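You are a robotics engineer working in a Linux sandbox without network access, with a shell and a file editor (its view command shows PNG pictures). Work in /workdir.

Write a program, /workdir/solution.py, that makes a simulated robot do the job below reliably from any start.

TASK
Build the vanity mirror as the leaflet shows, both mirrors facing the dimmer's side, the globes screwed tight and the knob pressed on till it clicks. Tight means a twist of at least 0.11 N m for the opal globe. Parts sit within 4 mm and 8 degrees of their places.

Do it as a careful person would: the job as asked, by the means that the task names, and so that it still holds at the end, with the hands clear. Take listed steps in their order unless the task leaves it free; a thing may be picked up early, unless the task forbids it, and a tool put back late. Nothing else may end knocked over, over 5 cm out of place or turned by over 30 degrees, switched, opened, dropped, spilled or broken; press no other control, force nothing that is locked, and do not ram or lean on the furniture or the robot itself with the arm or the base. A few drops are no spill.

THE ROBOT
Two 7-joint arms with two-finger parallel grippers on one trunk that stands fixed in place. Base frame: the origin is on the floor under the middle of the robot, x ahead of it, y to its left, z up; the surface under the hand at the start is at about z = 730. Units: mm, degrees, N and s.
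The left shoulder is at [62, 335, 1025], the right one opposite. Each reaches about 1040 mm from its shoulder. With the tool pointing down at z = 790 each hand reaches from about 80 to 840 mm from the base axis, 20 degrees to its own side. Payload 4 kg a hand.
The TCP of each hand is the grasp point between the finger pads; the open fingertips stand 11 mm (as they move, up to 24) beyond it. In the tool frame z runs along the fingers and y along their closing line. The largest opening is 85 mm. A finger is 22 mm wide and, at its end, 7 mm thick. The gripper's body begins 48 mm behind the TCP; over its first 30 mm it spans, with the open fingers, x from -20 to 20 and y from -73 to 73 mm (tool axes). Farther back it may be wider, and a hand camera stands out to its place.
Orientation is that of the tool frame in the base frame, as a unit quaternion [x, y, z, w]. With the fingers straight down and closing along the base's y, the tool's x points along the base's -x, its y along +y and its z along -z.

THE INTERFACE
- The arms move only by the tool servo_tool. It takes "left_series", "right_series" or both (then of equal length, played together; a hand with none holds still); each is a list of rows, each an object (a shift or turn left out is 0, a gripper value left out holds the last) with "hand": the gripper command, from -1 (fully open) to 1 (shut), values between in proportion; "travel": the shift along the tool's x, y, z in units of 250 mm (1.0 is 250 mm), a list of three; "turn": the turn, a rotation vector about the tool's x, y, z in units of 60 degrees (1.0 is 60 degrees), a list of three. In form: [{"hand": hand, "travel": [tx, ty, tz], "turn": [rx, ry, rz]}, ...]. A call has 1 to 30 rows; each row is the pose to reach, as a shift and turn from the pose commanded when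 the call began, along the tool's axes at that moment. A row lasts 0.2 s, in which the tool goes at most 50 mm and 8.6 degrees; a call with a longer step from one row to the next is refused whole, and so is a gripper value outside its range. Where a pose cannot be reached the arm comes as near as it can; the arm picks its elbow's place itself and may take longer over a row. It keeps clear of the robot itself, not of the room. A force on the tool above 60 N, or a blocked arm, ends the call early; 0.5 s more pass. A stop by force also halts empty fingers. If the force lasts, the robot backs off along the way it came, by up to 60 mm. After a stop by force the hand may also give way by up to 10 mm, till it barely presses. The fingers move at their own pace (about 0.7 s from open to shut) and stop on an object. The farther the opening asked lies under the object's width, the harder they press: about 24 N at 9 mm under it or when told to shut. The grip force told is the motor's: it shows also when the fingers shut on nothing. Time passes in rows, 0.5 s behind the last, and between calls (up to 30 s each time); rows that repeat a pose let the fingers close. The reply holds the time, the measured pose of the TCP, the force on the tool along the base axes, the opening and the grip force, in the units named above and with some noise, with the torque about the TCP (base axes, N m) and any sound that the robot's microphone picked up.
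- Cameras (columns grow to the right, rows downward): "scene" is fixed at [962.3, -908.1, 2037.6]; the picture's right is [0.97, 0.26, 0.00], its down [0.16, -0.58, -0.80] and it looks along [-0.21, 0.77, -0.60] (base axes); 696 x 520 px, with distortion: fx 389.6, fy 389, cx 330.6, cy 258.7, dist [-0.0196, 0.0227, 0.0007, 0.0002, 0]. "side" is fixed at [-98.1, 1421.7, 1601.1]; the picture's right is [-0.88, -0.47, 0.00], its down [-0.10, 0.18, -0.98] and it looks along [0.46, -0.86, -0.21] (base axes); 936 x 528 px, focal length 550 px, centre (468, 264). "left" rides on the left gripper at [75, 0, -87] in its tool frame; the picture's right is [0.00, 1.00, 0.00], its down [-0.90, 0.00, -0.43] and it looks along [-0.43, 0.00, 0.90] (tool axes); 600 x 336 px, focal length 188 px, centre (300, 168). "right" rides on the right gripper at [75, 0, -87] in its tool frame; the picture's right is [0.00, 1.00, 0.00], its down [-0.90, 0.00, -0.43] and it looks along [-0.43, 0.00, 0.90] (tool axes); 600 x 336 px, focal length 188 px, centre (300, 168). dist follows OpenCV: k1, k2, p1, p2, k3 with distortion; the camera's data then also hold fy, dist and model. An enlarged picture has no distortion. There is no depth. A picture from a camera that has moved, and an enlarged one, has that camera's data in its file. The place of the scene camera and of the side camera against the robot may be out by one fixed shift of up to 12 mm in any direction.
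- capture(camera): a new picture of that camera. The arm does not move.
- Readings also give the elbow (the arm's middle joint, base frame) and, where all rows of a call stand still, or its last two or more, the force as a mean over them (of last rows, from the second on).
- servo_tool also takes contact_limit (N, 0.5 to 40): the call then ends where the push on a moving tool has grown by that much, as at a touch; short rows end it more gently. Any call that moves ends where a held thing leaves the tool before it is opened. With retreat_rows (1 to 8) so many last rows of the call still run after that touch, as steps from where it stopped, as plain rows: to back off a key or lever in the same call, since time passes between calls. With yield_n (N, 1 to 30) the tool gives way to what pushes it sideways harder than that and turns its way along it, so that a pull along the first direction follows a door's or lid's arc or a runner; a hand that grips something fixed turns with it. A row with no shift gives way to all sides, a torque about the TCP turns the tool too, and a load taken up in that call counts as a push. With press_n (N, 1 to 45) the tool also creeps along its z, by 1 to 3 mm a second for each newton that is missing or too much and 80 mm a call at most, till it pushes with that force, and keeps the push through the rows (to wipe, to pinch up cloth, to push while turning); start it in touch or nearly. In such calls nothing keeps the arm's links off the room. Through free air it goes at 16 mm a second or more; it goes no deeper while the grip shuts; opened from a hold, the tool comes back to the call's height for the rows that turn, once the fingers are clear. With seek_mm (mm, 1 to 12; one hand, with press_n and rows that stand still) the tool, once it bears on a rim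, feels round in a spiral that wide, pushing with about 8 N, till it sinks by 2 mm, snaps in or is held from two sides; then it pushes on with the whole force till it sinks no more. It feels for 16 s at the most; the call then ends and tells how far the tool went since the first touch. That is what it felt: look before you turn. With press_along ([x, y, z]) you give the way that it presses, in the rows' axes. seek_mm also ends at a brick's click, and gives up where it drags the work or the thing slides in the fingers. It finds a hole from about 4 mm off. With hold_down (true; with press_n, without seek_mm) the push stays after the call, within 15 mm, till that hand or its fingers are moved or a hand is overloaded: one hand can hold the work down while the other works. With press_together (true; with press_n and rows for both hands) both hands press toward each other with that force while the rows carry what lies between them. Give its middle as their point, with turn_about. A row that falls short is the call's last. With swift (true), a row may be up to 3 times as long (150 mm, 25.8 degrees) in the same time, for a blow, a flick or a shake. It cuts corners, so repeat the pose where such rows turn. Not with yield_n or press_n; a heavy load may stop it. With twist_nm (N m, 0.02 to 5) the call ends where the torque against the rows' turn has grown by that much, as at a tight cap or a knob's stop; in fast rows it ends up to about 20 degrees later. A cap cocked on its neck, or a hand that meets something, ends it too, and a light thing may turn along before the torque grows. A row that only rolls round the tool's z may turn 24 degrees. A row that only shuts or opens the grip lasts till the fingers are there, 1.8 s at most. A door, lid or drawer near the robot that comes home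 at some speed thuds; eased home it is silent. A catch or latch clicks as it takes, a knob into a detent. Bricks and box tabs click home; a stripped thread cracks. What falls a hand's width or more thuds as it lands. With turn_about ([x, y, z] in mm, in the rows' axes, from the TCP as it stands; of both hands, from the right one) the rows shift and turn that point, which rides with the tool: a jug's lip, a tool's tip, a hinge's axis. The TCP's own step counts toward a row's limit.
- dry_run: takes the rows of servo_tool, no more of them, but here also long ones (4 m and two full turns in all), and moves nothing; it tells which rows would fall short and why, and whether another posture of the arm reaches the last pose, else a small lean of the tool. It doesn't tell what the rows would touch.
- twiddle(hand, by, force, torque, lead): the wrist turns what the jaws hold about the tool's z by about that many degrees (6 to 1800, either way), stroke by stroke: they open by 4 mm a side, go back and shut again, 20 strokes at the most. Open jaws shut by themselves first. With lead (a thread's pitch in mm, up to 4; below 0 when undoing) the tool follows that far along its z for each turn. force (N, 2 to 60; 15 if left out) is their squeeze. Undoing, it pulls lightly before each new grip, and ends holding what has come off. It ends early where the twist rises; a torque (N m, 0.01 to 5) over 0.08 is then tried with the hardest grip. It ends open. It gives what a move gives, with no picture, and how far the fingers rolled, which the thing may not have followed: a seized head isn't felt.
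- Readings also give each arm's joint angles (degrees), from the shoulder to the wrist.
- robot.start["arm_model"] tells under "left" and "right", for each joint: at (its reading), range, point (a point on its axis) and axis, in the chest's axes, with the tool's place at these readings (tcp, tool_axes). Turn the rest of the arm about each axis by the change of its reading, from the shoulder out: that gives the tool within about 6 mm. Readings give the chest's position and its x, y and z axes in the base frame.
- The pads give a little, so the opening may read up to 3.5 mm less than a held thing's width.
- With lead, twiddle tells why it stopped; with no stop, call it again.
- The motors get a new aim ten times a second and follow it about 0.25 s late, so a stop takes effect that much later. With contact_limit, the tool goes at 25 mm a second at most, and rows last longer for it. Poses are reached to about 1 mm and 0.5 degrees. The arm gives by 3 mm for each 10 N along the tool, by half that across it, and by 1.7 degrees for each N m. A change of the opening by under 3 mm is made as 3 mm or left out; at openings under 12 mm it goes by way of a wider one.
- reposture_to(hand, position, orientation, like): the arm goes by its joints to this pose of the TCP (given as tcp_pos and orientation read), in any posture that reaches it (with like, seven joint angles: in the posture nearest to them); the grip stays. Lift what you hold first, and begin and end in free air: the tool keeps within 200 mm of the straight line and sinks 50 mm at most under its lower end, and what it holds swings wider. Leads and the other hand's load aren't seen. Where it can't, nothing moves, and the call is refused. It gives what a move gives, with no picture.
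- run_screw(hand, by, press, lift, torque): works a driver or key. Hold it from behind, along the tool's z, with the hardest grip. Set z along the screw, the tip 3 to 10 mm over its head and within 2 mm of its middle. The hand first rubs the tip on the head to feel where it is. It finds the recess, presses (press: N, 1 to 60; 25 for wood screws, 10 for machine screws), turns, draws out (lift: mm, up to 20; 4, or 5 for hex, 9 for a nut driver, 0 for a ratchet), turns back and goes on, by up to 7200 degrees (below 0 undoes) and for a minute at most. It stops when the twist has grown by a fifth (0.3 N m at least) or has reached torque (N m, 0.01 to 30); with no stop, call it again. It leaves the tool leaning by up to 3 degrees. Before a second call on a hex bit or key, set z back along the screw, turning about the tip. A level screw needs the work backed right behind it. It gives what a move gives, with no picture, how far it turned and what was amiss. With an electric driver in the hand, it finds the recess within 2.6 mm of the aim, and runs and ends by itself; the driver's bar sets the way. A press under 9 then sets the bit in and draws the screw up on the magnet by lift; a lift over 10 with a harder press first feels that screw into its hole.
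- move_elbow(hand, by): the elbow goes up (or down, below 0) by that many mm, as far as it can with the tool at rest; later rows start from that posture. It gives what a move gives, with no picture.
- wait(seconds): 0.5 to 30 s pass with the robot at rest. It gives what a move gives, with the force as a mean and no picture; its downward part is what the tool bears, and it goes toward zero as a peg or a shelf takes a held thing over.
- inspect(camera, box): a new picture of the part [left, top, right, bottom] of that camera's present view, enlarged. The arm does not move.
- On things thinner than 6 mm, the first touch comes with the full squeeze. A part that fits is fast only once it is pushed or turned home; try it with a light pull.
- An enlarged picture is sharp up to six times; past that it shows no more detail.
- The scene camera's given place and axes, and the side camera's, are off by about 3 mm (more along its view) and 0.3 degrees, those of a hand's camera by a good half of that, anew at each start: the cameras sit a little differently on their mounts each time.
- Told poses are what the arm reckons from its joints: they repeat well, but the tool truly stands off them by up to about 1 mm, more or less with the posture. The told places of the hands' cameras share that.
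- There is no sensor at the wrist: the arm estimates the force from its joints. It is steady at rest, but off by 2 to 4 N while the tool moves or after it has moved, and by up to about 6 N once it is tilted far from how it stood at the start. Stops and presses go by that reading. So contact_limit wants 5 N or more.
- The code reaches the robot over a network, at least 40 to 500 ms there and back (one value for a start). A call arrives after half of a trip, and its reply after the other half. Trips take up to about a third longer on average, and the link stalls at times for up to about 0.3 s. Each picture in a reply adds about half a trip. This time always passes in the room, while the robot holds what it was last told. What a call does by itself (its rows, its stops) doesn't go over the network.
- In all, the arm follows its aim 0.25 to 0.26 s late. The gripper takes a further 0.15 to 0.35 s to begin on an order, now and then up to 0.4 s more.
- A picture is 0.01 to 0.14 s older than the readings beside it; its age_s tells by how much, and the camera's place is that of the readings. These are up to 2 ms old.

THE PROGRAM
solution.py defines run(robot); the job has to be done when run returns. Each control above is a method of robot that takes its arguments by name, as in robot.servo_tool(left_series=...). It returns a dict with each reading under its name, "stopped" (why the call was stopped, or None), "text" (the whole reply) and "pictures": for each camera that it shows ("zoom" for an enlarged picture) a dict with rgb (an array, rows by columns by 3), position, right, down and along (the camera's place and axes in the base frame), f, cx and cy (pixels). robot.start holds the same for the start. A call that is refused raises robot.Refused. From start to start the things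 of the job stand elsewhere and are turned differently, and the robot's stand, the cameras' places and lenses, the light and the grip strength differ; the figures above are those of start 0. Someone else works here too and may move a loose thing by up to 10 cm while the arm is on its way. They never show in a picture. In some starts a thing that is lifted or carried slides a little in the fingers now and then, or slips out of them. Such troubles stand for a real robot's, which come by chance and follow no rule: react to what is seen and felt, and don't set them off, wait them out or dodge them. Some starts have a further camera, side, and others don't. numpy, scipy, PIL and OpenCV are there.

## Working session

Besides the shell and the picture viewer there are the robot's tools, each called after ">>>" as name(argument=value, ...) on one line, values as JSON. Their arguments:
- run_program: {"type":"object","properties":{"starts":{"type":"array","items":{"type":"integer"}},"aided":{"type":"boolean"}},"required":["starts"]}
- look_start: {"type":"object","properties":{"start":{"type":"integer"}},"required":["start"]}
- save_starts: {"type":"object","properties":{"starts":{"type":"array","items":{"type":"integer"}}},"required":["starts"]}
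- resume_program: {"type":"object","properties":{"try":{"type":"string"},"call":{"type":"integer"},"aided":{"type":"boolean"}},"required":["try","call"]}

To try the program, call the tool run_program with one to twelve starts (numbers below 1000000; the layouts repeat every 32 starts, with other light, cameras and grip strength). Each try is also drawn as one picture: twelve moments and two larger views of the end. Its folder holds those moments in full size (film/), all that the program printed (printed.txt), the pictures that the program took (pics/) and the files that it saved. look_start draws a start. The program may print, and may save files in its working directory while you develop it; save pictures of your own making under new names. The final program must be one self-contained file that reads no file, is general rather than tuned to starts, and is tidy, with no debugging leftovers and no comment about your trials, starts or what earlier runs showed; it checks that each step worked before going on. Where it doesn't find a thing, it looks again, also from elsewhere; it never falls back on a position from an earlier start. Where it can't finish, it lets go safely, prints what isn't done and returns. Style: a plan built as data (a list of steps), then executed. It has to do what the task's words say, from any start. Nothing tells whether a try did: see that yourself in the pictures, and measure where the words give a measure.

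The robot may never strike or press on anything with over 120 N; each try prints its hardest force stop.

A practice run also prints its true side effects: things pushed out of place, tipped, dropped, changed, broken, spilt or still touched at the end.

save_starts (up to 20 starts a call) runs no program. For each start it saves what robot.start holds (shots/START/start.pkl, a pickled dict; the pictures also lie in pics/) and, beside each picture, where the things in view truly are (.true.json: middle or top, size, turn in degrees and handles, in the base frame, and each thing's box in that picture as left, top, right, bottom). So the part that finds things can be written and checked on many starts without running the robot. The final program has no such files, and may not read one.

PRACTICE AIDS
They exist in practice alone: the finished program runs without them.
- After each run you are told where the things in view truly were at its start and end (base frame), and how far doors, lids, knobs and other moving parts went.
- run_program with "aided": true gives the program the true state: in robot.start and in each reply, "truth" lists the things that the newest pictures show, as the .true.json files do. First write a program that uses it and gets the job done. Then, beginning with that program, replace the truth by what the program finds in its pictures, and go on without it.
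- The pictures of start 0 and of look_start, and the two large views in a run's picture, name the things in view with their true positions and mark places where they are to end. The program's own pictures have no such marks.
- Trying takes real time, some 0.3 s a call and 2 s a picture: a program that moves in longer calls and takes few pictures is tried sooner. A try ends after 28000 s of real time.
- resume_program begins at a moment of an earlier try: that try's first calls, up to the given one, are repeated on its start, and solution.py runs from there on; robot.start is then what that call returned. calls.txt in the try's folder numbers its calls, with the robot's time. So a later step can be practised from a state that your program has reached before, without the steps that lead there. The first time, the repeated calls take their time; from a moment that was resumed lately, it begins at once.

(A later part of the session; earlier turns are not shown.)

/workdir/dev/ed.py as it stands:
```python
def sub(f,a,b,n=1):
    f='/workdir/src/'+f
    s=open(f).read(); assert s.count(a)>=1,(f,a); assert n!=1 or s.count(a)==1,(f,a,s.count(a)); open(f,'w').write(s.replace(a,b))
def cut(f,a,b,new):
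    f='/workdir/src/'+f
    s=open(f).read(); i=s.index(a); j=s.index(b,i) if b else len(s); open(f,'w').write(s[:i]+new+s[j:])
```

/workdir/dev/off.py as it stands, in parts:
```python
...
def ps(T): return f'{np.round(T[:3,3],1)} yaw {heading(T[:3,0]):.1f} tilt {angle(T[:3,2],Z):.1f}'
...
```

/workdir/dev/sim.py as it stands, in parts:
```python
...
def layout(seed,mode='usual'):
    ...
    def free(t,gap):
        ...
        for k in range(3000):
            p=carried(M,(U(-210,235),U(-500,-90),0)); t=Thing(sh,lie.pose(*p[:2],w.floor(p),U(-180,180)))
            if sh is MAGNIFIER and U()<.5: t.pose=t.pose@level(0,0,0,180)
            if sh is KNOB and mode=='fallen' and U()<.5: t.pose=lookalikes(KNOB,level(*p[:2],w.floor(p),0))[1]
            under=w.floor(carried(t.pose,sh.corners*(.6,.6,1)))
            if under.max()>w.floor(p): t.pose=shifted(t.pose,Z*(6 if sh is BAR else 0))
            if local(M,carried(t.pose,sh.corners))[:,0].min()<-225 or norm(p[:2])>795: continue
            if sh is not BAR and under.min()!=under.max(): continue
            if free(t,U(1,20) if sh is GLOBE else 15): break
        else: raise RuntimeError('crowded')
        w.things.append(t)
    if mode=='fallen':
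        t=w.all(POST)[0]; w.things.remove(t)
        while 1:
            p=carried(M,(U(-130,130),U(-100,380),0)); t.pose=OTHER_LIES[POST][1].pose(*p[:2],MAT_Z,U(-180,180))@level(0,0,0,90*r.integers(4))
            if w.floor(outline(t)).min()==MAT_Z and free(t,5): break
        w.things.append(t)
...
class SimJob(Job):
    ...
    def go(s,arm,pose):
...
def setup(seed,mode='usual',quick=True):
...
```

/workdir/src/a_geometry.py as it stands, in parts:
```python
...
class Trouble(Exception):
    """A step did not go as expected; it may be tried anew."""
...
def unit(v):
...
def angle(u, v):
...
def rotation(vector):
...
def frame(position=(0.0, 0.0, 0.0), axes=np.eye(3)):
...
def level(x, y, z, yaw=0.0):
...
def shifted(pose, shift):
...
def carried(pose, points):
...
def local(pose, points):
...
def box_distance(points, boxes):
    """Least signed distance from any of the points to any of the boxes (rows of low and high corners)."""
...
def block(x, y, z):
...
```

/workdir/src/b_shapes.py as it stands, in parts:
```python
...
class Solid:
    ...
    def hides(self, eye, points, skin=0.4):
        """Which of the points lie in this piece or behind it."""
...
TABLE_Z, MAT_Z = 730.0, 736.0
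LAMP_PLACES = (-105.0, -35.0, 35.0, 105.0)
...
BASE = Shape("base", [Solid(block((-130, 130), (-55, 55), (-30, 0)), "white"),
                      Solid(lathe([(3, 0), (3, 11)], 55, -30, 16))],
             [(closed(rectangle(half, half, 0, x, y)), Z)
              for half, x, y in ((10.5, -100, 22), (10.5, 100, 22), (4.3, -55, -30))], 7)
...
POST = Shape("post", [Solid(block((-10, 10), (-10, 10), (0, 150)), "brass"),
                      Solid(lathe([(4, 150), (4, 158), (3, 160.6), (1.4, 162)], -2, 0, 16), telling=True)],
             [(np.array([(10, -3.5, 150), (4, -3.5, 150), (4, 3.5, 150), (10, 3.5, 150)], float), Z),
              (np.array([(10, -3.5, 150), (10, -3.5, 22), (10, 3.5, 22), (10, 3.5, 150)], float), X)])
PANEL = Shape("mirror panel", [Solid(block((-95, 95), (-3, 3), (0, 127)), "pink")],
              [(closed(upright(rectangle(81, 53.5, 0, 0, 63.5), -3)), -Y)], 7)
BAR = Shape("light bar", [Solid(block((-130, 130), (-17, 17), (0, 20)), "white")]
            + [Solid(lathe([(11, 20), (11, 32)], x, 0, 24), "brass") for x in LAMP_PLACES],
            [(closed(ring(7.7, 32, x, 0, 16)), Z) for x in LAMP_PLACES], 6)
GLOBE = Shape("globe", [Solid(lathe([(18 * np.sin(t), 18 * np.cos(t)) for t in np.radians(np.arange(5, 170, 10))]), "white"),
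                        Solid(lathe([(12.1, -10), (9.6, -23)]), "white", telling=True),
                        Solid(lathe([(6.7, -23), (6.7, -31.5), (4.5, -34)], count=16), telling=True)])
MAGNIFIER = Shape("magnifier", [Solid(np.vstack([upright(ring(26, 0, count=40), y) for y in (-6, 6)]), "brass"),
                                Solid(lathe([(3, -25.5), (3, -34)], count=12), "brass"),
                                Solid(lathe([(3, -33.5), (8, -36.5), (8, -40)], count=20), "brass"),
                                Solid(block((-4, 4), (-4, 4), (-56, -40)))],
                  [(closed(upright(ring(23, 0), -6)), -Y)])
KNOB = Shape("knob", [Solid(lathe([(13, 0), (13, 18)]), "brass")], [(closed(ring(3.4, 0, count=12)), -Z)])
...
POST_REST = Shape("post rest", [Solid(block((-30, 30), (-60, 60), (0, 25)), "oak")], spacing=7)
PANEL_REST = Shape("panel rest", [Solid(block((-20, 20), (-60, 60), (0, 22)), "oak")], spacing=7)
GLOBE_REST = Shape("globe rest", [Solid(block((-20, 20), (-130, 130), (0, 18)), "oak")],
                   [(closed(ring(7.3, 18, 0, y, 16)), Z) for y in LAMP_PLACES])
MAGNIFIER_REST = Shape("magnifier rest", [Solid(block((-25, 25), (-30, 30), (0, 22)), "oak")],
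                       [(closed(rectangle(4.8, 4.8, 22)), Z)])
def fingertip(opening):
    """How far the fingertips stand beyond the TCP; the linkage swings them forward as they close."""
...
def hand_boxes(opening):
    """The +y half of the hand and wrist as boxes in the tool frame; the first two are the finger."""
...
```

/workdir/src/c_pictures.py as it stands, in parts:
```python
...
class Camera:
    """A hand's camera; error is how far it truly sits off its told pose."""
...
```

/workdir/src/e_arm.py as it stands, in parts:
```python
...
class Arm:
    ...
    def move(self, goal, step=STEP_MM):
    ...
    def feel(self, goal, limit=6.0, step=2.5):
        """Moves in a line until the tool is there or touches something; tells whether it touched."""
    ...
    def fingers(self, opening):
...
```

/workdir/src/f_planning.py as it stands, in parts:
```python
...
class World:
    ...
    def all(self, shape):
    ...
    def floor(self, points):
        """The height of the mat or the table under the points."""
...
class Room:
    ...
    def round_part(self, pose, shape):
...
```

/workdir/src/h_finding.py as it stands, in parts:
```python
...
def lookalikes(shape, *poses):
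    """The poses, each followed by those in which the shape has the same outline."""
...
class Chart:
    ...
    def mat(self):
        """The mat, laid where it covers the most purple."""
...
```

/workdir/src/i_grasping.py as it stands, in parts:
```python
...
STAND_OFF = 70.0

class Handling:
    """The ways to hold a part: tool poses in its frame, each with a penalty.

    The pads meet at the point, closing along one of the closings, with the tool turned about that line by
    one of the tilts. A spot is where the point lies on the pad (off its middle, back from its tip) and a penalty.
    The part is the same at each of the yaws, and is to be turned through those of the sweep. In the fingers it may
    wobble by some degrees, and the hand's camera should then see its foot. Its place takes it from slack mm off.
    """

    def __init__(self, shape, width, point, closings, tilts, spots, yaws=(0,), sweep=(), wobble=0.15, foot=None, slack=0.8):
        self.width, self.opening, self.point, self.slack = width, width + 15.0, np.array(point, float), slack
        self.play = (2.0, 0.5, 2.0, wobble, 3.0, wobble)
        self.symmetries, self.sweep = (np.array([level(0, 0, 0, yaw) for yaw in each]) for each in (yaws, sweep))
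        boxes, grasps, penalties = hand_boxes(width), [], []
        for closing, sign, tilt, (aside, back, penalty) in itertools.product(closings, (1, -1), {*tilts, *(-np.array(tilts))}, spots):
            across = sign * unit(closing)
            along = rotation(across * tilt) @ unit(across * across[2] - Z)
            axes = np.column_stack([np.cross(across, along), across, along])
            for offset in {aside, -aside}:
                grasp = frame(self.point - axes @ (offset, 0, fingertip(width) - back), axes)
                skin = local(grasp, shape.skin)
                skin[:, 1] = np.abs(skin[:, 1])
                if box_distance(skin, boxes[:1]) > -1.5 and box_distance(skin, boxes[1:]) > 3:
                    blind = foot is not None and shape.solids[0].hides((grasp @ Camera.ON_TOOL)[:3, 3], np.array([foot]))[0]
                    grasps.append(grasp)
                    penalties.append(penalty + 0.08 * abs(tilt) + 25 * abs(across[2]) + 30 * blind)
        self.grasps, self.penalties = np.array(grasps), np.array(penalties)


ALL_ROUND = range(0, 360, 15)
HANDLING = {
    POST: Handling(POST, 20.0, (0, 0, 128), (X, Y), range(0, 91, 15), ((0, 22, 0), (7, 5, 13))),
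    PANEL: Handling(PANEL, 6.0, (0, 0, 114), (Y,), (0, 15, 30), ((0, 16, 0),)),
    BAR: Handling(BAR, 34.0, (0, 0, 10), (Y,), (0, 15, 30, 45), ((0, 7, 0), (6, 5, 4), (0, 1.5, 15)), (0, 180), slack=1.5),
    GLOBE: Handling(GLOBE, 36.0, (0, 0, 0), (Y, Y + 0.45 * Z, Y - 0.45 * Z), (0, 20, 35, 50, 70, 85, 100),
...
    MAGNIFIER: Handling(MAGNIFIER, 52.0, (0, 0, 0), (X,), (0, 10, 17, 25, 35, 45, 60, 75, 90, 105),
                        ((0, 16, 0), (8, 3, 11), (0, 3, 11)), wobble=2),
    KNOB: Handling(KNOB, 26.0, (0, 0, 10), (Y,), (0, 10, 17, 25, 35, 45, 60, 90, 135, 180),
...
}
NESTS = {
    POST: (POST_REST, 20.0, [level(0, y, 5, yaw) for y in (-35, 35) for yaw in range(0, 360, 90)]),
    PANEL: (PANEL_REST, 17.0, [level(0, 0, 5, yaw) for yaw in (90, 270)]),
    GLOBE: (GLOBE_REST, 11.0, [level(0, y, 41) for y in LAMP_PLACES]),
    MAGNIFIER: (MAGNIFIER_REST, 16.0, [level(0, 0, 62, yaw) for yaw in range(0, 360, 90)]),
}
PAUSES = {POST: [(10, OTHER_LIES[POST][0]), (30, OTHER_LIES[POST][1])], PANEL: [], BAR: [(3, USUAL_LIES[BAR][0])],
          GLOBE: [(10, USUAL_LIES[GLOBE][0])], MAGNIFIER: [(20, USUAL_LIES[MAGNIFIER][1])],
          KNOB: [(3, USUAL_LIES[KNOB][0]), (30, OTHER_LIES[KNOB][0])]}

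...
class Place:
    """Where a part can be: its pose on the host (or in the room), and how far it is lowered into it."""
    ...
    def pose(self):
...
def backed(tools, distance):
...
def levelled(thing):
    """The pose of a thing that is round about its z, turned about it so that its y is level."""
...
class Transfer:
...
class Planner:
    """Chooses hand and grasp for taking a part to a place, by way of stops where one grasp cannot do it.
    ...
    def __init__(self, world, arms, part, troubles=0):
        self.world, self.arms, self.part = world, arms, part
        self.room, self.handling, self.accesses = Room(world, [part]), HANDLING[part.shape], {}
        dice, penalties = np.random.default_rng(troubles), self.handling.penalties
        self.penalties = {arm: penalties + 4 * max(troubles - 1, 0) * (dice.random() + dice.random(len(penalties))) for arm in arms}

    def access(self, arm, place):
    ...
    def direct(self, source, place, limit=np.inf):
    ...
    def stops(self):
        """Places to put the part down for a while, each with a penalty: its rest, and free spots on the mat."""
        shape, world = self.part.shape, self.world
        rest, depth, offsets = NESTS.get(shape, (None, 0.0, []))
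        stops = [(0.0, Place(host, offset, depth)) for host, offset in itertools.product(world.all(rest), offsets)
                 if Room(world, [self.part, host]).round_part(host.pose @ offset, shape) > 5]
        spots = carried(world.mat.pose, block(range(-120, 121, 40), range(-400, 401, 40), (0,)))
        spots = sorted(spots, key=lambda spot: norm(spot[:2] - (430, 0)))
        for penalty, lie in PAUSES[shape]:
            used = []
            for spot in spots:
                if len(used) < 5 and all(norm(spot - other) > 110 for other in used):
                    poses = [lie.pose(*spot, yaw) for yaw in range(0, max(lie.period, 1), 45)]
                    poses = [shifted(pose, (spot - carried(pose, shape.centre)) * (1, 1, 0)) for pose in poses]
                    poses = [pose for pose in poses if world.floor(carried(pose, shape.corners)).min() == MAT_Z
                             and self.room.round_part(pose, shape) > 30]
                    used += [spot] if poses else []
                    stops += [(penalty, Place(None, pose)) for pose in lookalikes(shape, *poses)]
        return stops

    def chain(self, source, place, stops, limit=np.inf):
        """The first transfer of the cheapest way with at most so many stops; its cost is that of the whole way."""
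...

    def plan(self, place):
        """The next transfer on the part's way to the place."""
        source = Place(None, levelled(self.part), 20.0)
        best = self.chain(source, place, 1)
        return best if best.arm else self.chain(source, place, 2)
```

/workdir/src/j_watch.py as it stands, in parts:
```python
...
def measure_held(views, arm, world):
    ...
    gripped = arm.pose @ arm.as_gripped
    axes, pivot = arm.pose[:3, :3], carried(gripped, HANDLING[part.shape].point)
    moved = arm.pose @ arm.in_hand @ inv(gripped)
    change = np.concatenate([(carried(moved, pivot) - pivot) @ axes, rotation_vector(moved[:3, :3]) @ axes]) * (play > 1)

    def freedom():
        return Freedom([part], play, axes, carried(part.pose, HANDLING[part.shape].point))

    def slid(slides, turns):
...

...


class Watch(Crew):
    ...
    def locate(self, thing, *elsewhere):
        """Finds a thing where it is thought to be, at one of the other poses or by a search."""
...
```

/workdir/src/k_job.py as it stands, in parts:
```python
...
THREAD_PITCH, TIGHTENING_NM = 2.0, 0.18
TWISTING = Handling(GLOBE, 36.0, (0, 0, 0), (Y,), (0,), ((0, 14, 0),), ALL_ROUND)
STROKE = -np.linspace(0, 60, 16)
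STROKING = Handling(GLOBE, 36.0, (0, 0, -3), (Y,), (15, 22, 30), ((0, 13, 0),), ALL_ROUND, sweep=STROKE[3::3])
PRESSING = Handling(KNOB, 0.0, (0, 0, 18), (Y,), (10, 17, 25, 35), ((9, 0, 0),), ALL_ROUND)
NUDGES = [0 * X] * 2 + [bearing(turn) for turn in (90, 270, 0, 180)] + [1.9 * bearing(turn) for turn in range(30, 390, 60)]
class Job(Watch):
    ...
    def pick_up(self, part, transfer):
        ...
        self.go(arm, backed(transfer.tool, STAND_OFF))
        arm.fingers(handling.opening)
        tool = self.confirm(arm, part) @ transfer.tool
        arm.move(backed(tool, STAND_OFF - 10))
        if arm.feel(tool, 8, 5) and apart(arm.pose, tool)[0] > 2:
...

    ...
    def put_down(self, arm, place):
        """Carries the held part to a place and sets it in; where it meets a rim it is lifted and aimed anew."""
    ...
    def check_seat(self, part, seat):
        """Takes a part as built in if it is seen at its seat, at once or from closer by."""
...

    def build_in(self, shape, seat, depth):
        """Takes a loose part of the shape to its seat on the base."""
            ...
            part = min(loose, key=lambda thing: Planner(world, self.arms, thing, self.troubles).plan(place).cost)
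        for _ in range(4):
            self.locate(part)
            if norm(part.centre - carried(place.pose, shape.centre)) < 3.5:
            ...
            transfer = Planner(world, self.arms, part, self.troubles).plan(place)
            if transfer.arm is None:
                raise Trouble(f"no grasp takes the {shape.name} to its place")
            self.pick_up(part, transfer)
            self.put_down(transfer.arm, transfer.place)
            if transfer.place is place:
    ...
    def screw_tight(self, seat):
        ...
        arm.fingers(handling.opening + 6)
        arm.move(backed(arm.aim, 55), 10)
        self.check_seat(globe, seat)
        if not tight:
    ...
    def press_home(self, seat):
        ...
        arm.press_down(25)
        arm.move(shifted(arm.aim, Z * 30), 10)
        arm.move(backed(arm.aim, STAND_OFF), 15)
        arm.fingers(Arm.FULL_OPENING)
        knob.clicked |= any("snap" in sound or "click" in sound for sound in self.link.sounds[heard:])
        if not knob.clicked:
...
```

```bash
cd /workdir; export PYTHONPATH=$PYTHONPATH:/workdir/dev; python - <<'E'
from ed import *
cut('i_grasping.py','class Handling:','ALL_ROUND =','''class Handling:
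    """The ways to hold a part: tool poses in its frame, each with a penalty.

    The pads meet at one of the points, closing along one of the closings, with the tool turned about that line by
    one of the tilts. A spot is where the point lies on the pad (off its middle, back from its tip) and a penalty.
    The part is the same at each of the yaws, and is to be turned through those of the sweep. In the fingers it may
    wobble by some degrees, and the hand's camera should then see its foot. Its place takes it from slack mm off.
    """

    def __init__(self, shape, width, points, closings, tilts, spots, yaws=(0,), sweep=(), wobble=0.15, foot=None, slack=0.8):
        self.width, self.opening, self.points, self.slack = width, width + 15.0, np.array(points, float), slack
        self.play = (2.0, 0.5, 2.0, wobble, 3.0, wobble)
        self.symmetries, self.sweep = (np.array([level(0, 0, 0, yaw) for yaw in each]) for each in (yaws, sweep))
        boxes, grasps, penalties = hand_boxes(width), [], []
        for point, closing, sign, tilt, (aside, back, penalty) in itertools.product(
                self.points, closings, (1, -1), {*tilts, *(-np.array(tilts))}, spots):
            across = sign * unit(closing)
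            along = rotation(across * tilt) @ unit(across * across[2] - Z)
            axes = np.column_stack([np.cross(across, along), across, along])
            for offset in {aside, -aside}:
                grasp = frame(point - axes @ (offset, 0, fingertip(width) - back), axes)
                skin = local(grasp, shape.skin)
                skin[:, 1] = np.abs(skin[:, 1])
                if box_distance(skin, boxes[:1]) > -1.5 and box_distance(skin, boxes[1:]) > 3:
                    blind = foot is not None and shape.solids[0].hides((grasp @ Camera.ON_TOOL)[:3, 3], np.array([foot]))[0]
                    grasps.append(grasp)
                    penalties.append(penalty + 0.08 * abs(tilt) + 25 * abs(across[2]) + 1.2 * norm(point - self.points[0])
                                     + 30 * (blind and tilt != 0))
        self.grasps, self.penalties = np.array(grasps), np.array(penalties)


''')
cut('i_grasping.py','HANDLING = {','PAUSES = {','''HANDLING = {
    POST: Handling(POST, 20.0, [128 * Z], (X, Y), range(0, 91, 15), ((0, 22, 0), (7, 5, 13))),
    PANEL: Handling(PANEL, 6.0, [114 * Z], (Y,), (0, 15, 30), ((0, 16, 0),)),
    BAR: Handling(BAR, 34.0, [(x, 0, 10) for x in (0, 30, -30)], (Y,), (0, 15, 30, 45),
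                  ((0, 7, 0), (6, 5, 4), (0, 1.5, 15)), (0, 180), slack=1.5),
    GLOBE: Handling(GLOBE, 36.0, [0 * Z], (Y, Y + 0.45 * Z, Y - 0.45 * Z), (0, 20, 35, 50, 70, 85, 100),
                    ((0, 13, 0), (0, 9, 2.5), (0, 4, 35)), ALL_ROUND, wobble=4, foot=-27 * Z, slack=2.0),
    MAGNIFIER: Handling(MAGNIFIER, 52.0, [0 * Z], (X,), (0, 10, 17, 25, 35, 45, 60, 75, 90, 105),
                        ((0, 16, 0), (8, 3, 11), (0, 3, 11)), wobble=2),
    KNOB: Handling(KNOB, 26.0, [10 * Z], (Y,), (0, 10, 17, 25, 35, 45, 60, 90, 135, 180),
                   ((0, 7, 0), (4, 5, 3), (8, 3, 6), (0, 2, 15)), ALL_ROUND, wobble=2),
}
NESTS = {
    POST: (POST_REST, 20.0, [level(0, y, 5, yaw) for y in (-35, 35) for yaw in range(0, 360, 90)]),
    PANEL: (PANEL_REST, 17.0, [level(0, 0, 5, yaw) for yaw in (90, 270)]),
    BAR: (GLOBE_REST, 0.0, [level(0, 0, 18, 90)]),
    GLOBE: (GLOBE_REST, 11.0, [level(0, y, 41) for y in LAMP_PLACES]),
    MAGNIFIER: (MAGNIFIER_REST, 16.0, [level(0, 0, 62, yaw) for yaw in range(0, 360, 90)]),
}
''')
sub('k_job.py','Handling(GLOBE, 36.0, (0, 0, 0),','Handling(GLOBE, 36.0, [0 * Z],')
sub('k_job.py','Handling(GLOBE, 36.0, (0, 0, -3),','Handling(GLOBE, 36.0, [-3 * Z],')
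sub('k_job.py','Handling(KNOB, 0.0, (0, 0, 18),','Handling(KNOB, 0.0, [18 * Z],')
sub('j_watch.py','''    axes, pivot = arm.pose[:3, :3], carried(gripped, HANDLING[part.shape].point)
''','''    point = min(HANDLING[part.shape].points, key=lambda point: norm(carried(arm.as_gripped, point)))
    axes, pivot = arm.pose[:3, :3], carried(gripped, point)
''')
sub('j_watch.py','carried(part.pose, HANDLING[part.shape].point))','carried(part.pose, point))')
cut('i_grasping.py','        spots = carried(world.mat.pose','        return stops','''        spots = carried(world.mat.pose, block(range(-120, 121, 30), range(-420, 421, 30), (0,)))
        spots = sorted(spots, key=lambda spot: norm(spot[:2] - (430, 0)))
        for (penalty, lie), clearance in itertools.product(PAUSES[shape], (30, 10)):
            used = []
            for spot in spots:
                if len(used) < 4 and all(norm(spot - other) > 120 for other in used):
                    poses = [lie.pose(*spot, yaw) for yaw in range(0, max(lie.period, 1), lie.period // 8 or 1)]
                    poses = [shifted(pose, (spot - carried(pose, shape.centre)) * (1, 1, 0)) for pose in poses]
                    poses = [pose for pose in poses if world.floor(carried(pose, shape.corners)).min() == MAT_Z
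                             and self.room.round_part(pose, shape) > clearance]
                    used += [spot] if poses else []
                    stops += [(penalty + 300 / clearance - 10, Place(None, pose)) for pose in lookalikes(shape, *poses)]
''')
sub('i_grasping.py','''    def plan(self, place):
        """The next transfer on the part's way to the place."""
        source = Place(None, levelled(self.part), 20.0)
        best = self.chain(source, place, 1)
        return best if best.arm else self.chain(source, place, 2)
''','''    def plan(self, place):
        """The next transfer on the part's way to the place."""
        best = self.chain(self.source, place, 1)
        return best if best.arm else self.chain(self.source, place, 2)

    def away_from(self, point):
        """A transfer that takes the part well away from the point."""
        best = Transfer()
        for penalty, stop in self.stops:
            if norm(stop.pose[:3, 3] - point) > 160 and (transfer := self.direct(self.source, stop, best.cost - penalty)).arm:
                best = replace(transfer, cost=transfer.cost + penalty)
        return best
''')
sub('i_grasping.py','''        self.world, self.arms, self.part = world, arms, part
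''','''        self.world, self.arms, self.part, self.source = world, arms, part, Place(None, levelled(part), 20.0)
''')
sub('k_job.py','''        for _ in range(4):
            self.locate(part)''','''        for _ in range(6):
            self.locate(part)''')
sub('k_job.py','''            if transfer.arm is None:
                raise Trouble(f"no grasp takes the {shape.name} to its place")
            self.pick_up(part, transfer)''','''            if transfer.arm is None:
                self.make_room(part)
                continue
            self.pick_up(part, transfer)''')
sub('k_job.py','''    def build_in(self''','''    def make_room(self, part):
        """Takes a loose neighbour away from a part that no hand gets at."""
        loose = [thing for thing in self.world.things if thing.shape in HANDLING and thing.seat is None and thing is not part]
        for other in sorted(loose, key=lambda thing: norm(thing.centre - part.centre)):
            if norm(other.centre - part.centre) < 140:
                self.locate(other)
                transfer = Planner(self.world, self.arms, other, self.troubles).away_from(part.centre)
                if transfer.arm:
                    self.pick_up(other, transfer)
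                    return self.put_down(transfer.arm, transfer.place)
        raise Trouble(f"no grasp takes the {part.shape.name} to its place")

    def build_in(self''')
E
export OMP_NUM_THREADS=1 OPENBLAS_NUM_THREADS=1; (for s in 6 7 25 ; do python dev/sim.py $s $((s+1)); done > /tmp/s0.txt 2>&1;  timeout 520 python dev/sim.py 40 70 >> /tmp/s0.txt 2>&1 &) ; timeout 450 python dev/sim.py 100 130 fallen > /tmp/s1.txt 2>&1; sleep 15; cat /tmp/s0.txt /tmp/s1.txt | cut -c1-290
```

```text
6 ok | post0 post0 mirr0 ligh0 glob35 glob70 glob70 glob42 magn25 knob17 | [] 13s 635
7 ok | post0 post0 mirr0 ligh>rest0 ligh0 glob35 glob50 glob54 glob72 magn25 knob17 | [] 15s 674
25 ok | post0 post0 mirr0 ligh0 glob20 glob70 glob70 magn>mat45 glob54 magn>rest45 magn17 knob17 | [] 13s 722
40 ok | post0 post0 mirr0 ligh15 glob35 glob50 glob50 glob70 magn17 knob17 | [] 16s 633
41 ok | post0 post0 mirr0 ligh0 glob35 glob50 glob35 glob35 magn>mat75 magn35 knob25 | [] 14s 669
42 ok | post0 post15 mirr0 ligh0 glob50 glob50 glob50 glob50 LEAN magn25 knob17 | [] 13s 632
43 ok | post0 post0 mirr0 ligh15 glob35 glob50 glob70 glob70 magn35 knob17 | [] 15s 631
44 ok | post0 post0 mirr0 ligh0 glob50 glob50 glob70 glob50 magn25 knob17 | [] 14s 633
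45 ok | post0 post0 mirr0 ligh0 glob50 glob35 glob54 glob>mat100 glob20 magn25 knob17 | [] 28s 672
46 FAIL press the knob on till it clicks: no hand gets at the knob [] base [598.4 -21.6 766. ] yaw 88.6 tilt 0.0 | post0 post0 mirr0 ligh0 glob35 glob35 glob72 glob72 magn>rest75 magn10 knob>mat0 knob10 | [] 38s 682
47 ok | post0 post0 mirr0 ligh15 glob35 glob20 glob50 glob50 magn35 knob17 | [] 11s 629
48 ok | post0 post0 mirr0 ligh0 glob20 glob35 glob35 glob70 magn17 knob17 | [] 12s 631
49 ok | post0 post0 mirr0 ligh15 glob50 glob50 glob50 glob54 magn17 knob17 | [] 13s 633
50 FAIL set globe 4 in its socket: no grasp takes the globe to its place [array([637.,  48., 751.])] base [547.2 136.8 766. ] yaw -84.1 tilt 0.0 | post0 post0 mirr0 ligh15 glob50 glob72 glob72 | [] 17s 435
51 ok | post0 post15 mirr0 ligh15 glob50 glob70 glob54 glob54 LEAN magn60 knob17 | [] 12s 628
52 ok | post0 post0 mirr0 ligh30 glob35 glob50 glob50 glob42 magn17 knob17 | [] 11s 633
53 ok | post15 post15 mirr0 ligh15 glob35 glob35 glob70 glob70 magn25 knob17 | [] 13s 627
54 ok | post0 post0 mirr0 ligh30 glob35 glob35 glob70 glob35 magn10 knob17 | [] 9s 630
55 ok | post0 post15 mirr0 ligh15 glob35 glob50 glob70 glob54 LEAN magn17 knob17 | [] 11s 634
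56 ok | post0 post0 mirr0 ligh0 glob70 glob50 glob70 glob54 magn35 knob17 | [] 16s 633
57 ok | post0 post0 mirr0 ligh0 glob35 glob54 glob72 glob50 magn45 knob17 | [] 16s 629
58 ok | post0 post0 mirr0 ligh0 glob35 glob70 glob35 glob70 magn>rest0 magn25 knob17 | [] 15s 681
59 ok | post0 post0 mirr0 ligh15 glob70 glob50 glob54 glob42 magn25 knob35 | [] 14s 631
60 ok | post0 post0 mirr0 ligh0 glob35 glob50 glob50 glob72 magn25 knob25 | [] 11s 629
61 ok | post0 post0 mirr0 ligh0 glob20 glob54 glob70 glob31 magn25 knob17 | [] 11s 634
62 ok | post0 post0 mirr0 ligh15 glob35 glob70 glob50 glob20 magn25 knob17 | [] 15s 630
63 ok | post0 post0 mirr0 ligh0 glob35 glob50 glob70 glob70 magn>rest45 magn25 knob10 | [] 13s 678
64 ok | post0 post0 mirr0 ligh0 glob20 glob50 glob35 glob70 magn17 knob17 | [] 10s 633
65 ok | post0 post15 mirr0 ligh15 glob35 glob70 glob54 glob>mat70 glob35 magn>rest10 magn25 knob17 | [] 18s 718
66 ok | post0 post0 mirr0 ligh15 glob35 glob50 glob50 glob50 magn25 knob45 | [] 13s 630
67 ok | post0 post0 mirr0 ligh0 glob35 glob50 glob70 glob50 magn>mat105 magn>rest45 magn25 knob25 | [] 13s 719
68 ok | post0 post0 mirr0 ligh0 glob70 glob70 glob70 magn>rest0 glob>mat99 glob35 magn25 knob17 | [] 18s 728
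69 ok | post0 post0 mirr0 ligh0 glob50 glob70 glob54 glob72 magn>rest45 magn17 knob17 | [] 14s 684
100 FAIL set the knob on its shaft: no grasp takes the knob to its place [array([ 496., -109.,  745.])] base [598.7 114.5 766. ] yaw -112.4 tilt 0.0 | post0 post>mat90 post45 mirr0 ligh15 glob35 glob70 glob70 glob50 magn35 | [] 21s 591
101 ok | post15 post>rest75 post0 mirr0 ligh0 glob70 LEAN glob54 glob54 glob70 magn>mat90 magn35 knob60 | [] 16s 723
102 ok | post0 post>rest75 post0 mirr0 ligh0 glob20 glob35 glob50 glob72 magn45 knob60 | [] 10s 681
103 FAIL set the knob on its shaft: no grasp takes the knob to its place [array([ 594., -125.,  745.])] base [455.4  32.6 766. ] yaw -23.3 tilt 0.0 | post0 post>rest60 post0 mirr0 ligh0 glob20 glob20 glob50 glob70 magn>mat60 magn35 | [] 20s 639
104 FAIL stand the second post in the base: no grasp takes the post to its place [array([671., 272., 746.])] base [542.3 132.2 766. ] yaw 115.6 tilt 0.0 | post0 | [] 4s 52
105 FAIL set the knob on its shaft: no grasp takes the knob to its place [array([ 410., -237.,  745.])] base [512.9 195.8 766. ] yaw -78.9 tilt 0.0 | post0 post60 mirr0 ligh15 glob35 glob50 glob70 glob70 magn>mat105 magn>rest35 magn25 | [] 12s 638
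106 FAIL set the knob on its shaft: no grasp takes the knob to its place [array([ 444., -313.,  745.])] base [547.7 -49.1 766. ] yaw -161.6 tilt 0.0 | post15 post60 mirr15 ligh0 glob35 LEAN glob70 glob50 glob35 magn>rest60 magn25 | [] 22s 596
107 FAIL set the knob on its shaft: no grasp takes the knob to its place [array([ 644., -336.,  745.])] base [478.1  17.  766. ] yaw -141.4 tilt 0.0 | post0 post>mat90 post>rest60 post0 mirr0 ligh0 glob50 glob70 glob35 glob42 magn>mat75 magn>rest45 magn17 | [] 27s 734
108 ok | post0 post>mat90 post45 mirr0 ligh0 glob35 glob35 glob54 glob72 magn>mat75 magn35 knob>mat90 knob25 | [] 31s 754
109 FAIL set the knob on its shaft: no grasp takes the knob to its place [array([ 627., -345.,  739.])] base [487.5 153.7 766. ] yaw -179.2 tilt 0.0 | post0 post60 mirr0 ligh0 glob50 glob50 glob50 glob70 magn60 | [] 11s 550
110 ok | post0 post>rest75 post15 mirr0 ligh15 glob35 glob70 glob70 glob54 LEAN magn>rest75 magn25 knob>mat90 knob25 | [] 32s 768
111 FAIL stand the second post in the base: no grasp takes the post to its place [array([413., 285., 746.])] base [426.1 -48.2 766. ] yaw -30.2 tilt 0.0 | post0 | [] 3s 52
112 FAIL set the knob on its shaft: no grasp takes the knob to its place [array([ 496., -183.,  745.])] base [366.2 128.4 766. ] yaw 81.3 tilt 0.0 | post0 post>rest75 post0 mirr0 ligh0 glob50 glob50 glob70 glob54 magn>mat75 magn35 | [] 21s 643
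113 FAIL stand the magnifier in the base: no grasp takes the magnifier to its place [array([ 201., -189.,  737.])] base [343.9 -54.7 766. ] yaw 73.9 tilt 0.0 | post0 post45 mirr0 ligh15 glob20 glob70 glob54 glob>mat70 glob20 | [] 11s 540
114 FAIL stand the second post in the base: no grasp takes the post to its place [array([672., 251., 746.])] base [529.4  35.2 766. ] yaw -140.9 tilt 0.0 | post0 | [] 3s 52
115 FAIL stand the second post in the base: no grasp takes the post to its place [array([626., 189., 746.])] base [511.7  64.7 766. ] yaw -24.1 tilt 0.0 | post0 | [] 3s 52
116 FAIL stand the second post in the base: no grasp takes the post to its place [array([436., 336., 746.])] base [411.5 136.4 766. ] yaw 2.5 tilt 0.0 | post0 | [] 3s 52
117 FAIL set the knob on its shaft: no grasp takes the knob to its place [array([ 425., -356.,  745.])] base [547.8 -39.8 766. ] yaw 21.1 tilt 0.0 | post0 post>mat90 post45 mirr0 ligh0 glob35 glob70 glob35 glob70 LEAN magn>mat105 magn>rest60 magn25 | [] 23s 678
118 FAIL set the knob on its shaft: no grasp takes the knob to its place [array([701., -95., 745.])] base [621.4 163.6 766. ] yaw 134.7 tilt 0.0 | post0 post>mat90 post>rest45 post0 mirr0 ligh30 glob20 LEAN glob35 glob35 glob>mat85 glob20 magn>rest45 magn17 | [] 24s 729
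119 FAIL set the knob on its shaft: no grasp takes the knob to its place [array([ 422., -355.,  739.])] base [522.2 129.7 766. ] yaw 173.1 tilt 0.0 | post0 post>mat90 post>rest45 post0 mirr0 ligh0 glob35 glob70 glob72 glob72 magn>rest75 magn25 | [] 21s 689
120 FAIL set the knob on its shaft: no grasp takes the knob to its place [array([ 661., -173.,  745.])] base [541.7  26.1 766. ] yaw 51.1 tilt 0.0 | post0 post60 mirr0 ligh0 glob35 glob35 glob54 glob54 magn45 | [] 25s 545
121 FAIL stand the second post in the base: no grasp takes the post to its place [array([535., 203., 746.])] base [494.4  -5.1 766. ] yaw -167.9 tilt 0.0 | post0 | [] 3s 52
122 FAIL set the knob on its shaft: no grasp takes the knob to its place [array([ 360., -480.,  739.])] base [500.6  44.8 766. ] yaw 152.4 tilt 0.0 | post0 post45 mirr0 ligh0 glob35 glob54 glob54 glob70 magn>rest60 magn25 | [] 24s 598
123 FAIL set the knob on its shaft: no grasp takes the knob to its place [array([ 339., -122.,  739.])] base [413.8   9.7 766. ] yaw 139.2 tilt 0.0 | post0 post>rest45 post0 mirr0 ligh0 glob20 glob35 glob35 glob35 magn>mat90 magn35 | [] 22s 638
124 FAIL stand the second post in the base: no grasp takes the post to its place [array([508., 446., 746.])] base [550.7 130.3 766. ] yaw -52.5 tilt 0.0 | post0 | [] 4s 52
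125 FAIL stand the second post in the base: no grasp takes the post to its place [array([543., 413., 746.])] base [597.4  51.3 766. ] yaw -137.7 tilt 0.0 | post0 | [] 3s 52
126 ok | post15 post>mat90 post>rest45 post0 mirr0 ligh0 glob50 glob50 glob20 glob54 magn>rest60 magn10 knob25 | [] 12s 769
127 ok | post0 post>rest60 post0 mirr0 ligh0 glob20 glob50 glob70 glob>mat100 glob35 magn>mat75 magn>rest45 magn35 knob45 | [] 13s 812
128 FAIL set the knob on its shaft: no grasp takes the knob to its place [array([ 320., -171.,  739.])] base [444.8  67.8 766. ] yaw -31.7 tilt 0.0 | post0 post45 mirr0 ligh0 glob35 glob70 glob70 glob70 magn>rest60 magn25 | [] 21s 601
```

```bash
cd /workdir; export PYTHONPATH=$PYTHONPATH:/workdir/dev; grep -n "STAND_OFF" src/*.py | cut -c1-170; python - <<'E'
from sim import *
h=HANDLING[KNOB]
print(sorted(set((round(angle(g[:3,2],-Z)),round(p)) for g,p in zip(h.grasps,h.penalties))))
j=setup(103,'fallen'); w=j.world; k=w.all(KNOB)[0]; print(ps(k.pose), ps(levelled(k)))
P=Planner(w,j.arms,k)
for arm in j.arms:
    a=P.access(arm,P.source)
    print([(round(angle(g[:3,2],-Z)),round(a.best(i)[0])) for i,g in enumerate(h.grasps) if np.isfinite(a.best(i)[0])])
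print([(pen,round(angle(s.pose[:3,2],Z)),round(P.direct(P.source,s).cost,0)) for pen,s in P.stops][:40])
E
```

```text
src/i_grasping.py:5:STAND_OFF = 70.0
src/i_grasping.py:96:        comfort = np.min([arm.comfort(poses) for poses in (self.tools, backed(self.tools, STAND_OFF), *moved)], axis=0)
src/i_grasping.py:111:                     *(room.round_hand(backed(tool, share * STAND_OFF), opening) for share in (0.4, 1.0)),
src/k_job.py:32:        self.go(arm, backed(transfer.tool, STAND_OFF))
src/k_job.py:35:        arm.move(backed(tool, STAND_OFF - 10))
src/k_job.py:95:        arm.move(backed(arm.aim, STAND_OFF), 10)
src/k_job.py:213:        self.go(arm, backed(tool, STAND_OFF))
src/k_job.py:269:        arm.move(backed(arm.aim, STAND_OFF), 15)
src/k_job.py:323:            arm.feel(backed(arm.aim, STAND_OFF), 12, 5)
[(0, 0), (0, 3), (0, 6), (0, 15), (10, 1), (10, 4), (10, 7), (10, 16), (17, 1), (17, 4), (17, 7), (17, 16), (25, 2), (25, 5), (25, 8), (25, 17), (35, 3), (35, 6), (35, 9), (35, 18), (45, 4), (45, 7), (45, 10), (45, 19), (60, 5), (60, 8), (60, 11), (60, 20), (90, 7), (90, 10), (90, 13), (90, 22), (135, 11), (135, 14), (135, 17), (135, 26), (180, 14), (180, 17), (180, 20), (180, 29)]
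[ 593.9 -125.   754. ] yaw 180.0 tilt 180.0 [ 593.9 -125.   754. ] yaw 180.0 tilt 180.0
[(135, 15), (180, 2), (180, 2), (180, 1), (180, 1), (180, 3), (180, 2), (180, 2), (180, 1), (180, 1), (180, 3), (135, 4), (135, 15), (180, 2), (180, 2), (180, 1), (180, 1), (180, 3), (180, 2), (180, 2), (180, 1), (180, 1), (180, 3), (135, 4)]
[(135, 4), (180, 0), (180, 0), (180, 0), (180, 0), (180, 0), (180, 0), (180, 0), (180, 0), (180, 0), (180, 0), (135, 4), (135, 4), (180, 0), (180, 0), (180, 0), (180, 0), (180, 0), (180, 0), (180, 0), (180, 0), (180, 0), (180, 0), (135, 4)]
[(3.0, 0, inf), (3.0, 180, np.float64(17.0)), (3.0, 0, inf), (3.0, 180, np.float64(17.0)), (3.0, 0, inf), (3.0, 180, np.float64(17.0)), (3.0, 0, inf), (3.0, 180, np.float64(20.0)), (23.0, 0, inf), (23.0, 180, np.float64(17.0)), (23.0, 0, inf), (23.0, 180, np.float64(18.0)), (23.0, 0, inf), (23.0, 180, np.float64(17.0)), (23.0, 0, inf), (23.0, 180, np.float64(19.0)), (30.0, 90, inf), (30.0, 90, inf), (30.0, 90, inf), (30.0, 90, inf), (30.0, 90, inf), (30.0, 90, inf), (30.0, 90, inf), (30.0, 90, inf), (30.0, 90, inf), (30.0, 90, inf), (30.0, 90, inf), (30.0, 90, inf), (30.0, 90, inf), (30.0, 90, inf), (30.0, 90, inf), (30.0, 90, inf), (30.0, 90, inf), (30.0, 90, inf), (30.0, 90, inf), (30.0, 90, inf), (30.0, 90, inf), (30.0, 90, inf), (30.0, 90, inf), (30.0, 90, inf)]
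```

```bash
cd /workdir; export PYTHONPATH=$PYTHONPATH:/workdir/dev; python - <<'E'
from ed import *
sub('i_grasping.py','''STAND_OFF = 70.0


''','')
sub('i_grasping.py','''    wobble by some degrees, and the hand's camera should then see its foot. Its place takes it from slack mm off.
    """

    def __init__(self, shape, width, points, closings, tilts, spots, yaws=(0,), sweep=(), wobble=0.15, foot=None, slack=0.8):
        self.width, self.opening, self.points, self.slack = width, width + 15.0, np.array(points, float), slack
        self.play = (2.0, 0.5, 2.0, wobble, 3.0, wobble)
''','''    wobble by some degrees, and the hand's camera should then see its foot. Its place takes it from slack mm off.
    The hand comes and goes straight along its fingers for the stand-off.
    """

    def __init__(self, shape, width, points, closings, tilts, spots, yaws=(0,), sweep=(), wobble=0.15, foot=None,
                 slack=0.8, stand_off=55.0):
        self.width, self.opening, self.points = width, width + 15.0, np.array(points, float)
        self.play, self.slack, self.stand_off = (2.0, 0.5, 2.0, wobble, 3.0, wobble), slack, stand_off
''')
sub('i_grasping.py','[128 * Z], (X, Y), range(0, 91, 15), ((0, 22, 0), (7, 5, 13)))','[128 * Z, 80 * Z], (X, Y), range(0, 91, 15), ((0, 22, 0), (7, 5, 13)), stand_off=70)')
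sub('i_grasping.py','(0, 3, 11)), wobble=2)','(0, 3, 11)), wobble=2, stand_off=60)')
sub('i_grasping.py','[10 * Z], (Y,), (0, 10, 17, 25, 35, 45, 60, 90, 135, 180)','[10 * Z, 13 * Z, 5 * Z], (Y,), (0, 10, 17, 25, 35, 45, 60, 90, 135, 180)')
sub('i_grasping.py','(0, 2, 15)), ALL_ROUND, wobble=2)','(0, 2, 15)), ALL_ROUND, wobble=2, stand_off=40)')
sub('i_grasping.py','backed(self.tools, STAND_OFF)','backed(self.tools, handling.stand_off)')
sub('i_grasping.py','share * STAND_OFF','share * self.handling.stand_off')
sub('k_job.py','self.go(arm, backed(transfer.tool, STAND_OFF))','self.go(arm, backed(transfer.tool, handling.stand_off))')
sub('k_job.py','backed(tool, STAND_OFF - 10)','backed(tool, handling.stand_off - 10)')
sub('k_job.py','''        arm.move(backed(arm.aim, STAND_OFF), 10)
''','''        arm.move(backed(arm.aim, HANDLING[part.shape].stand_off), 10)
''')
sub('k_job.py','''        self.go(arm, backed(tool, STAND_OFF))
        arm.fingers(handling.opening)
''','''        arm.fingers(handling.opening)
        self.go(arm, backed(tool, handling.stand_off))
''')
sub('k_job.py','''        self.go(arm, backed(transfer.tool, handling.stand_off))
        arm.fingers(handling.opening)
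''','''        arm.fingers(handling.opening)
        self.go(arm, backed(transfer.tool, handling.stand_off))
''')
sub('k_job.py','''        arm.move(shifted(arm.aim, Z * 30), 10)
        arm.move(backed(arm.aim, STAND_OFF), 15)
        arm.fingers(Arm.FULL_OPENING)
''','''        arm.move(backed(arm.aim, 25), 10)
        arm.move(backed(tool, PRESSING.stand_off), 10)
''')
sub('k_job.py','arm.feel(backed(arm.aim, STAND_OFF), 12, 5)','arm.feel(backed(arm.aim, 55), 12, 5)')
sub('k_job.py','(10, 17, 25, 35), ((9, 0, 0),), ALL_ROUND)','(5, 10, 17, 25, 35), ((9, 0, 0),), ALL_ROUND, stand_off=25)')
sub('k_job.py','((0, 14, 0),), ALL_ROUND)','((0, 14, 0),), ALL_ROUND, stand_off=45)')
sub('k_job.py','sweep=STROKE[3::3])','sweep=STROKE[3::3], stand_off=45)')
sub('k_job.py','''        arm.move(backed(arm.aim, 55), 10)
        self.check_seat(globe''','''        arm.move(backed(arm.aim, handling.stand_off), 10)
        self.check_seat(globe''')
s=open('/workdir/dev/sim.py').read()
s=s.replace("            if free(t,U(1,20) if sh is GLOBE else 15): break","            if free(t,U(1,20) if sh is GLOBE else 15) and box_distance(local(b.pose,carried(t.pose,sh.skin)),BASE.box[None])>18: break")
open('/workdir/dev/sim.py','w').write(s)
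E
python - <<'E'
from sim import *
print([(round(angle(g[:3,2],-Z)),np.round(g[:3,3])) for g in PRESSING.grasps if g[1,1]>0])
E
export OMP_NUM_THREADS=1 OPENBLAS_NUM_THREADS=1; (for s in 46 ; do python dev/sim.py $s $((s+1)); done > /tmp/s0.txt 2>&1;  timeout 520 python dev/sim.py 200 230 usual full >> /tmp/s0.txt 2>&1 &) ; timeout 520 python dev/sim.py 100 130 fallen > /tmp/s1.txt 2>&1; sleep 5; cat /tmp/s0.txt | cut -c1-290; grep -c " ok" /tmp/s1.txt; grep -v " ok" /tmp/s1.txt | cut -c1-200
```

```text
[(35, array([ 7.,  0., 43.])), (5, array([11.,  0., 41.])), (5, array([-7.,  0., 43.])), (25, array([-2.,  0., 44.])), (10, array([-5.,  0., 43.])), (17, array([ 2.,  0., 44.])), (17, array([-2.,  0., 44.])), (10, array([ 5.,  0., 43.])), (25, array([ 2.,  0., 44.])), (5, array([ 7.,  0., 43.])), (5, array([-11.,   0.,  41.])), (35, array([-7.,  0., 43.]))]
46 FAIL press the knob on till it clicks: no hand gets at the knob [] base [598.4 -21.6 766. ] yaw 88.6 tilt 0.0 | post0 post0 mirr0 ligh0 glob35 glob35 glob54 glob72 magn>rest75 magn10 knob25 | [] 19s 590
200 ok | post0 post0 mirr0 ligh0 glob50 glob50 glob70 glob35 magn25 knob17 | [] 21s 1594
201 ok | post0 post0 mirr0 ligh15 glob35 LEAN glob70 glob54 glob72 magn>rest0 magn25 knob17 | [] 25s 1554
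202 ok | post0 post0 mirr0 ligh0 glob20 glob35 glob70 glob>rest54 glob0 magn>rest10 magn25 knob17 | [] 32s 1628
203 ok | post0 post0 mirr0 ligh0 glob35 glob50 glob35 glob50 magn25 knob17 | [] 28s 1445
204 ok | post0 post0 mirr0 ligh15 glob35 glob70 glob72 glob>mat72 glob20 magn10 knob17 | [] 27s 1593
205 ok | post0 post0 mirr0 ligh0 glob35 glob50 glob42 glob72 magn>mat90 magn>rest35 magn25 knob17 | [] 33s 1732
206 ok | post15 post0 mirr0 ligh0 glob20 LEAN glob35 glob35 glob72 magn>rest10 magn17 knob>mat0 knob17 | [] 48s 1711
207 ok | post0 post0 mirr0 ligh0 glob35 glob35 glob50 glob50 magn17 knob17 | [] 20s 1480
208 ok | post15 post0 mirr0 ligh0 glob50 LEAN glob50 glob54 glob>mat99 glob35 magn>rest0 magn25 knob25 | [] 49s 1869
209 ok | post0 post0 mirr0 ligh0 glob50 glob50 glob54 glob35 magn25 knob17 | [] 27s 1621
210 ok | post0 post0 mirr0 ligh0 glob35 glob20 glob20 glob70 magn25 knob25 | [] 17s 1504
211 ok | post0 post0 mirr0 ligh0 glob70 glob54 glob72 glob72 magn25 knob17 | [] 20s 1524
212 ok | post0 post0 mirr0 ligh0 glob20 glob20 glob50 glob54 magn25 knob17 | [] 18s 1560
213 ok | post0 post0 mirr0 ligh0 glob20 glob35 glob70 glob70 magn17 knob17 | [] 22s 1473
214 ok | post0 post0 mirr0 ligh0 glob50 glob70 glob50 glob54 magn25 knob17 | [] 13s 1531
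215 ok | post0 post0 mirr0 ligh0 glob50 glob50 glob54 glob72 magn25 knob17 | [] 23s 1573
216 FAIL set globe 3 in its socket: no free way for the right hand [array([ 515., -130.,  751.]), array([559., -95., 751.])] base [565.2  73.  766. ] yaw -144.0 tilt 0.0 | post0 post0 mirr0 ligh0 glob50 glob70 glob20 | [] 15s 899
217 ok | post0 post0 mirr0 ligh30 glob20 glob35 glob70 glob70 magn25 knob17 | [] 24s 1569
218 ok | post0 post0 mirr0 ligh15 glob35 glob50 glob70 glob54 magn17 knob17 | [] 21s 1520
219 ok | post0 post0 mirr0 ligh0 glob35 glob50 glob70 glob42 magn25 knob25 | [] 22s 1483
12
104 FAIL stand the second post in the base: no grasp takes the post to its place [array([671., 272., 746.])] base [542.3 132.2 766. ] yaw 115.6 tilt 0.0 | post0 | [] 4s 52
111 FAIL stand the second post in the base: no grasp takes the post to its place [array([413., 285., 746.])] base [426.1 -48.2 766. ] yaw -30.2 tilt 0.0 | post0 | [] 3s 52
113 FAIL stand the magnifier in the base: no grasp takes the magnifier to its place [array([ 201., -189.,  737.])] base [343.9 -54.7 766. ] yaw 73.9 tilt 0.0 | post0 post45 mirr0 ligh15 glob20 glob70 
114 FAIL stand the second post in the base: no grasp takes the post to its place [array([672., 251., 746.])] base [529.4  35.2 766. ] yaw -140.9 tilt 0.0 | post0 | [] 3s 52
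115 FAIL stand the magnifier in the base: no grasp takes the magnifier to its place [array([ 500., -383.,  737.])] base [511.7  64.7 766. ] yaw -24.1 tilt 0.0 | post0 post45 mirr0 ligh0 glob35 glob50 
116 FAIL stand the second post in the base: no grasp takes the post to its place [array([436., 336., 746.])] base [411.5 136.4 766. ] yaw 2.5 tilt 0.0 | post0 | [] 3s 52
```

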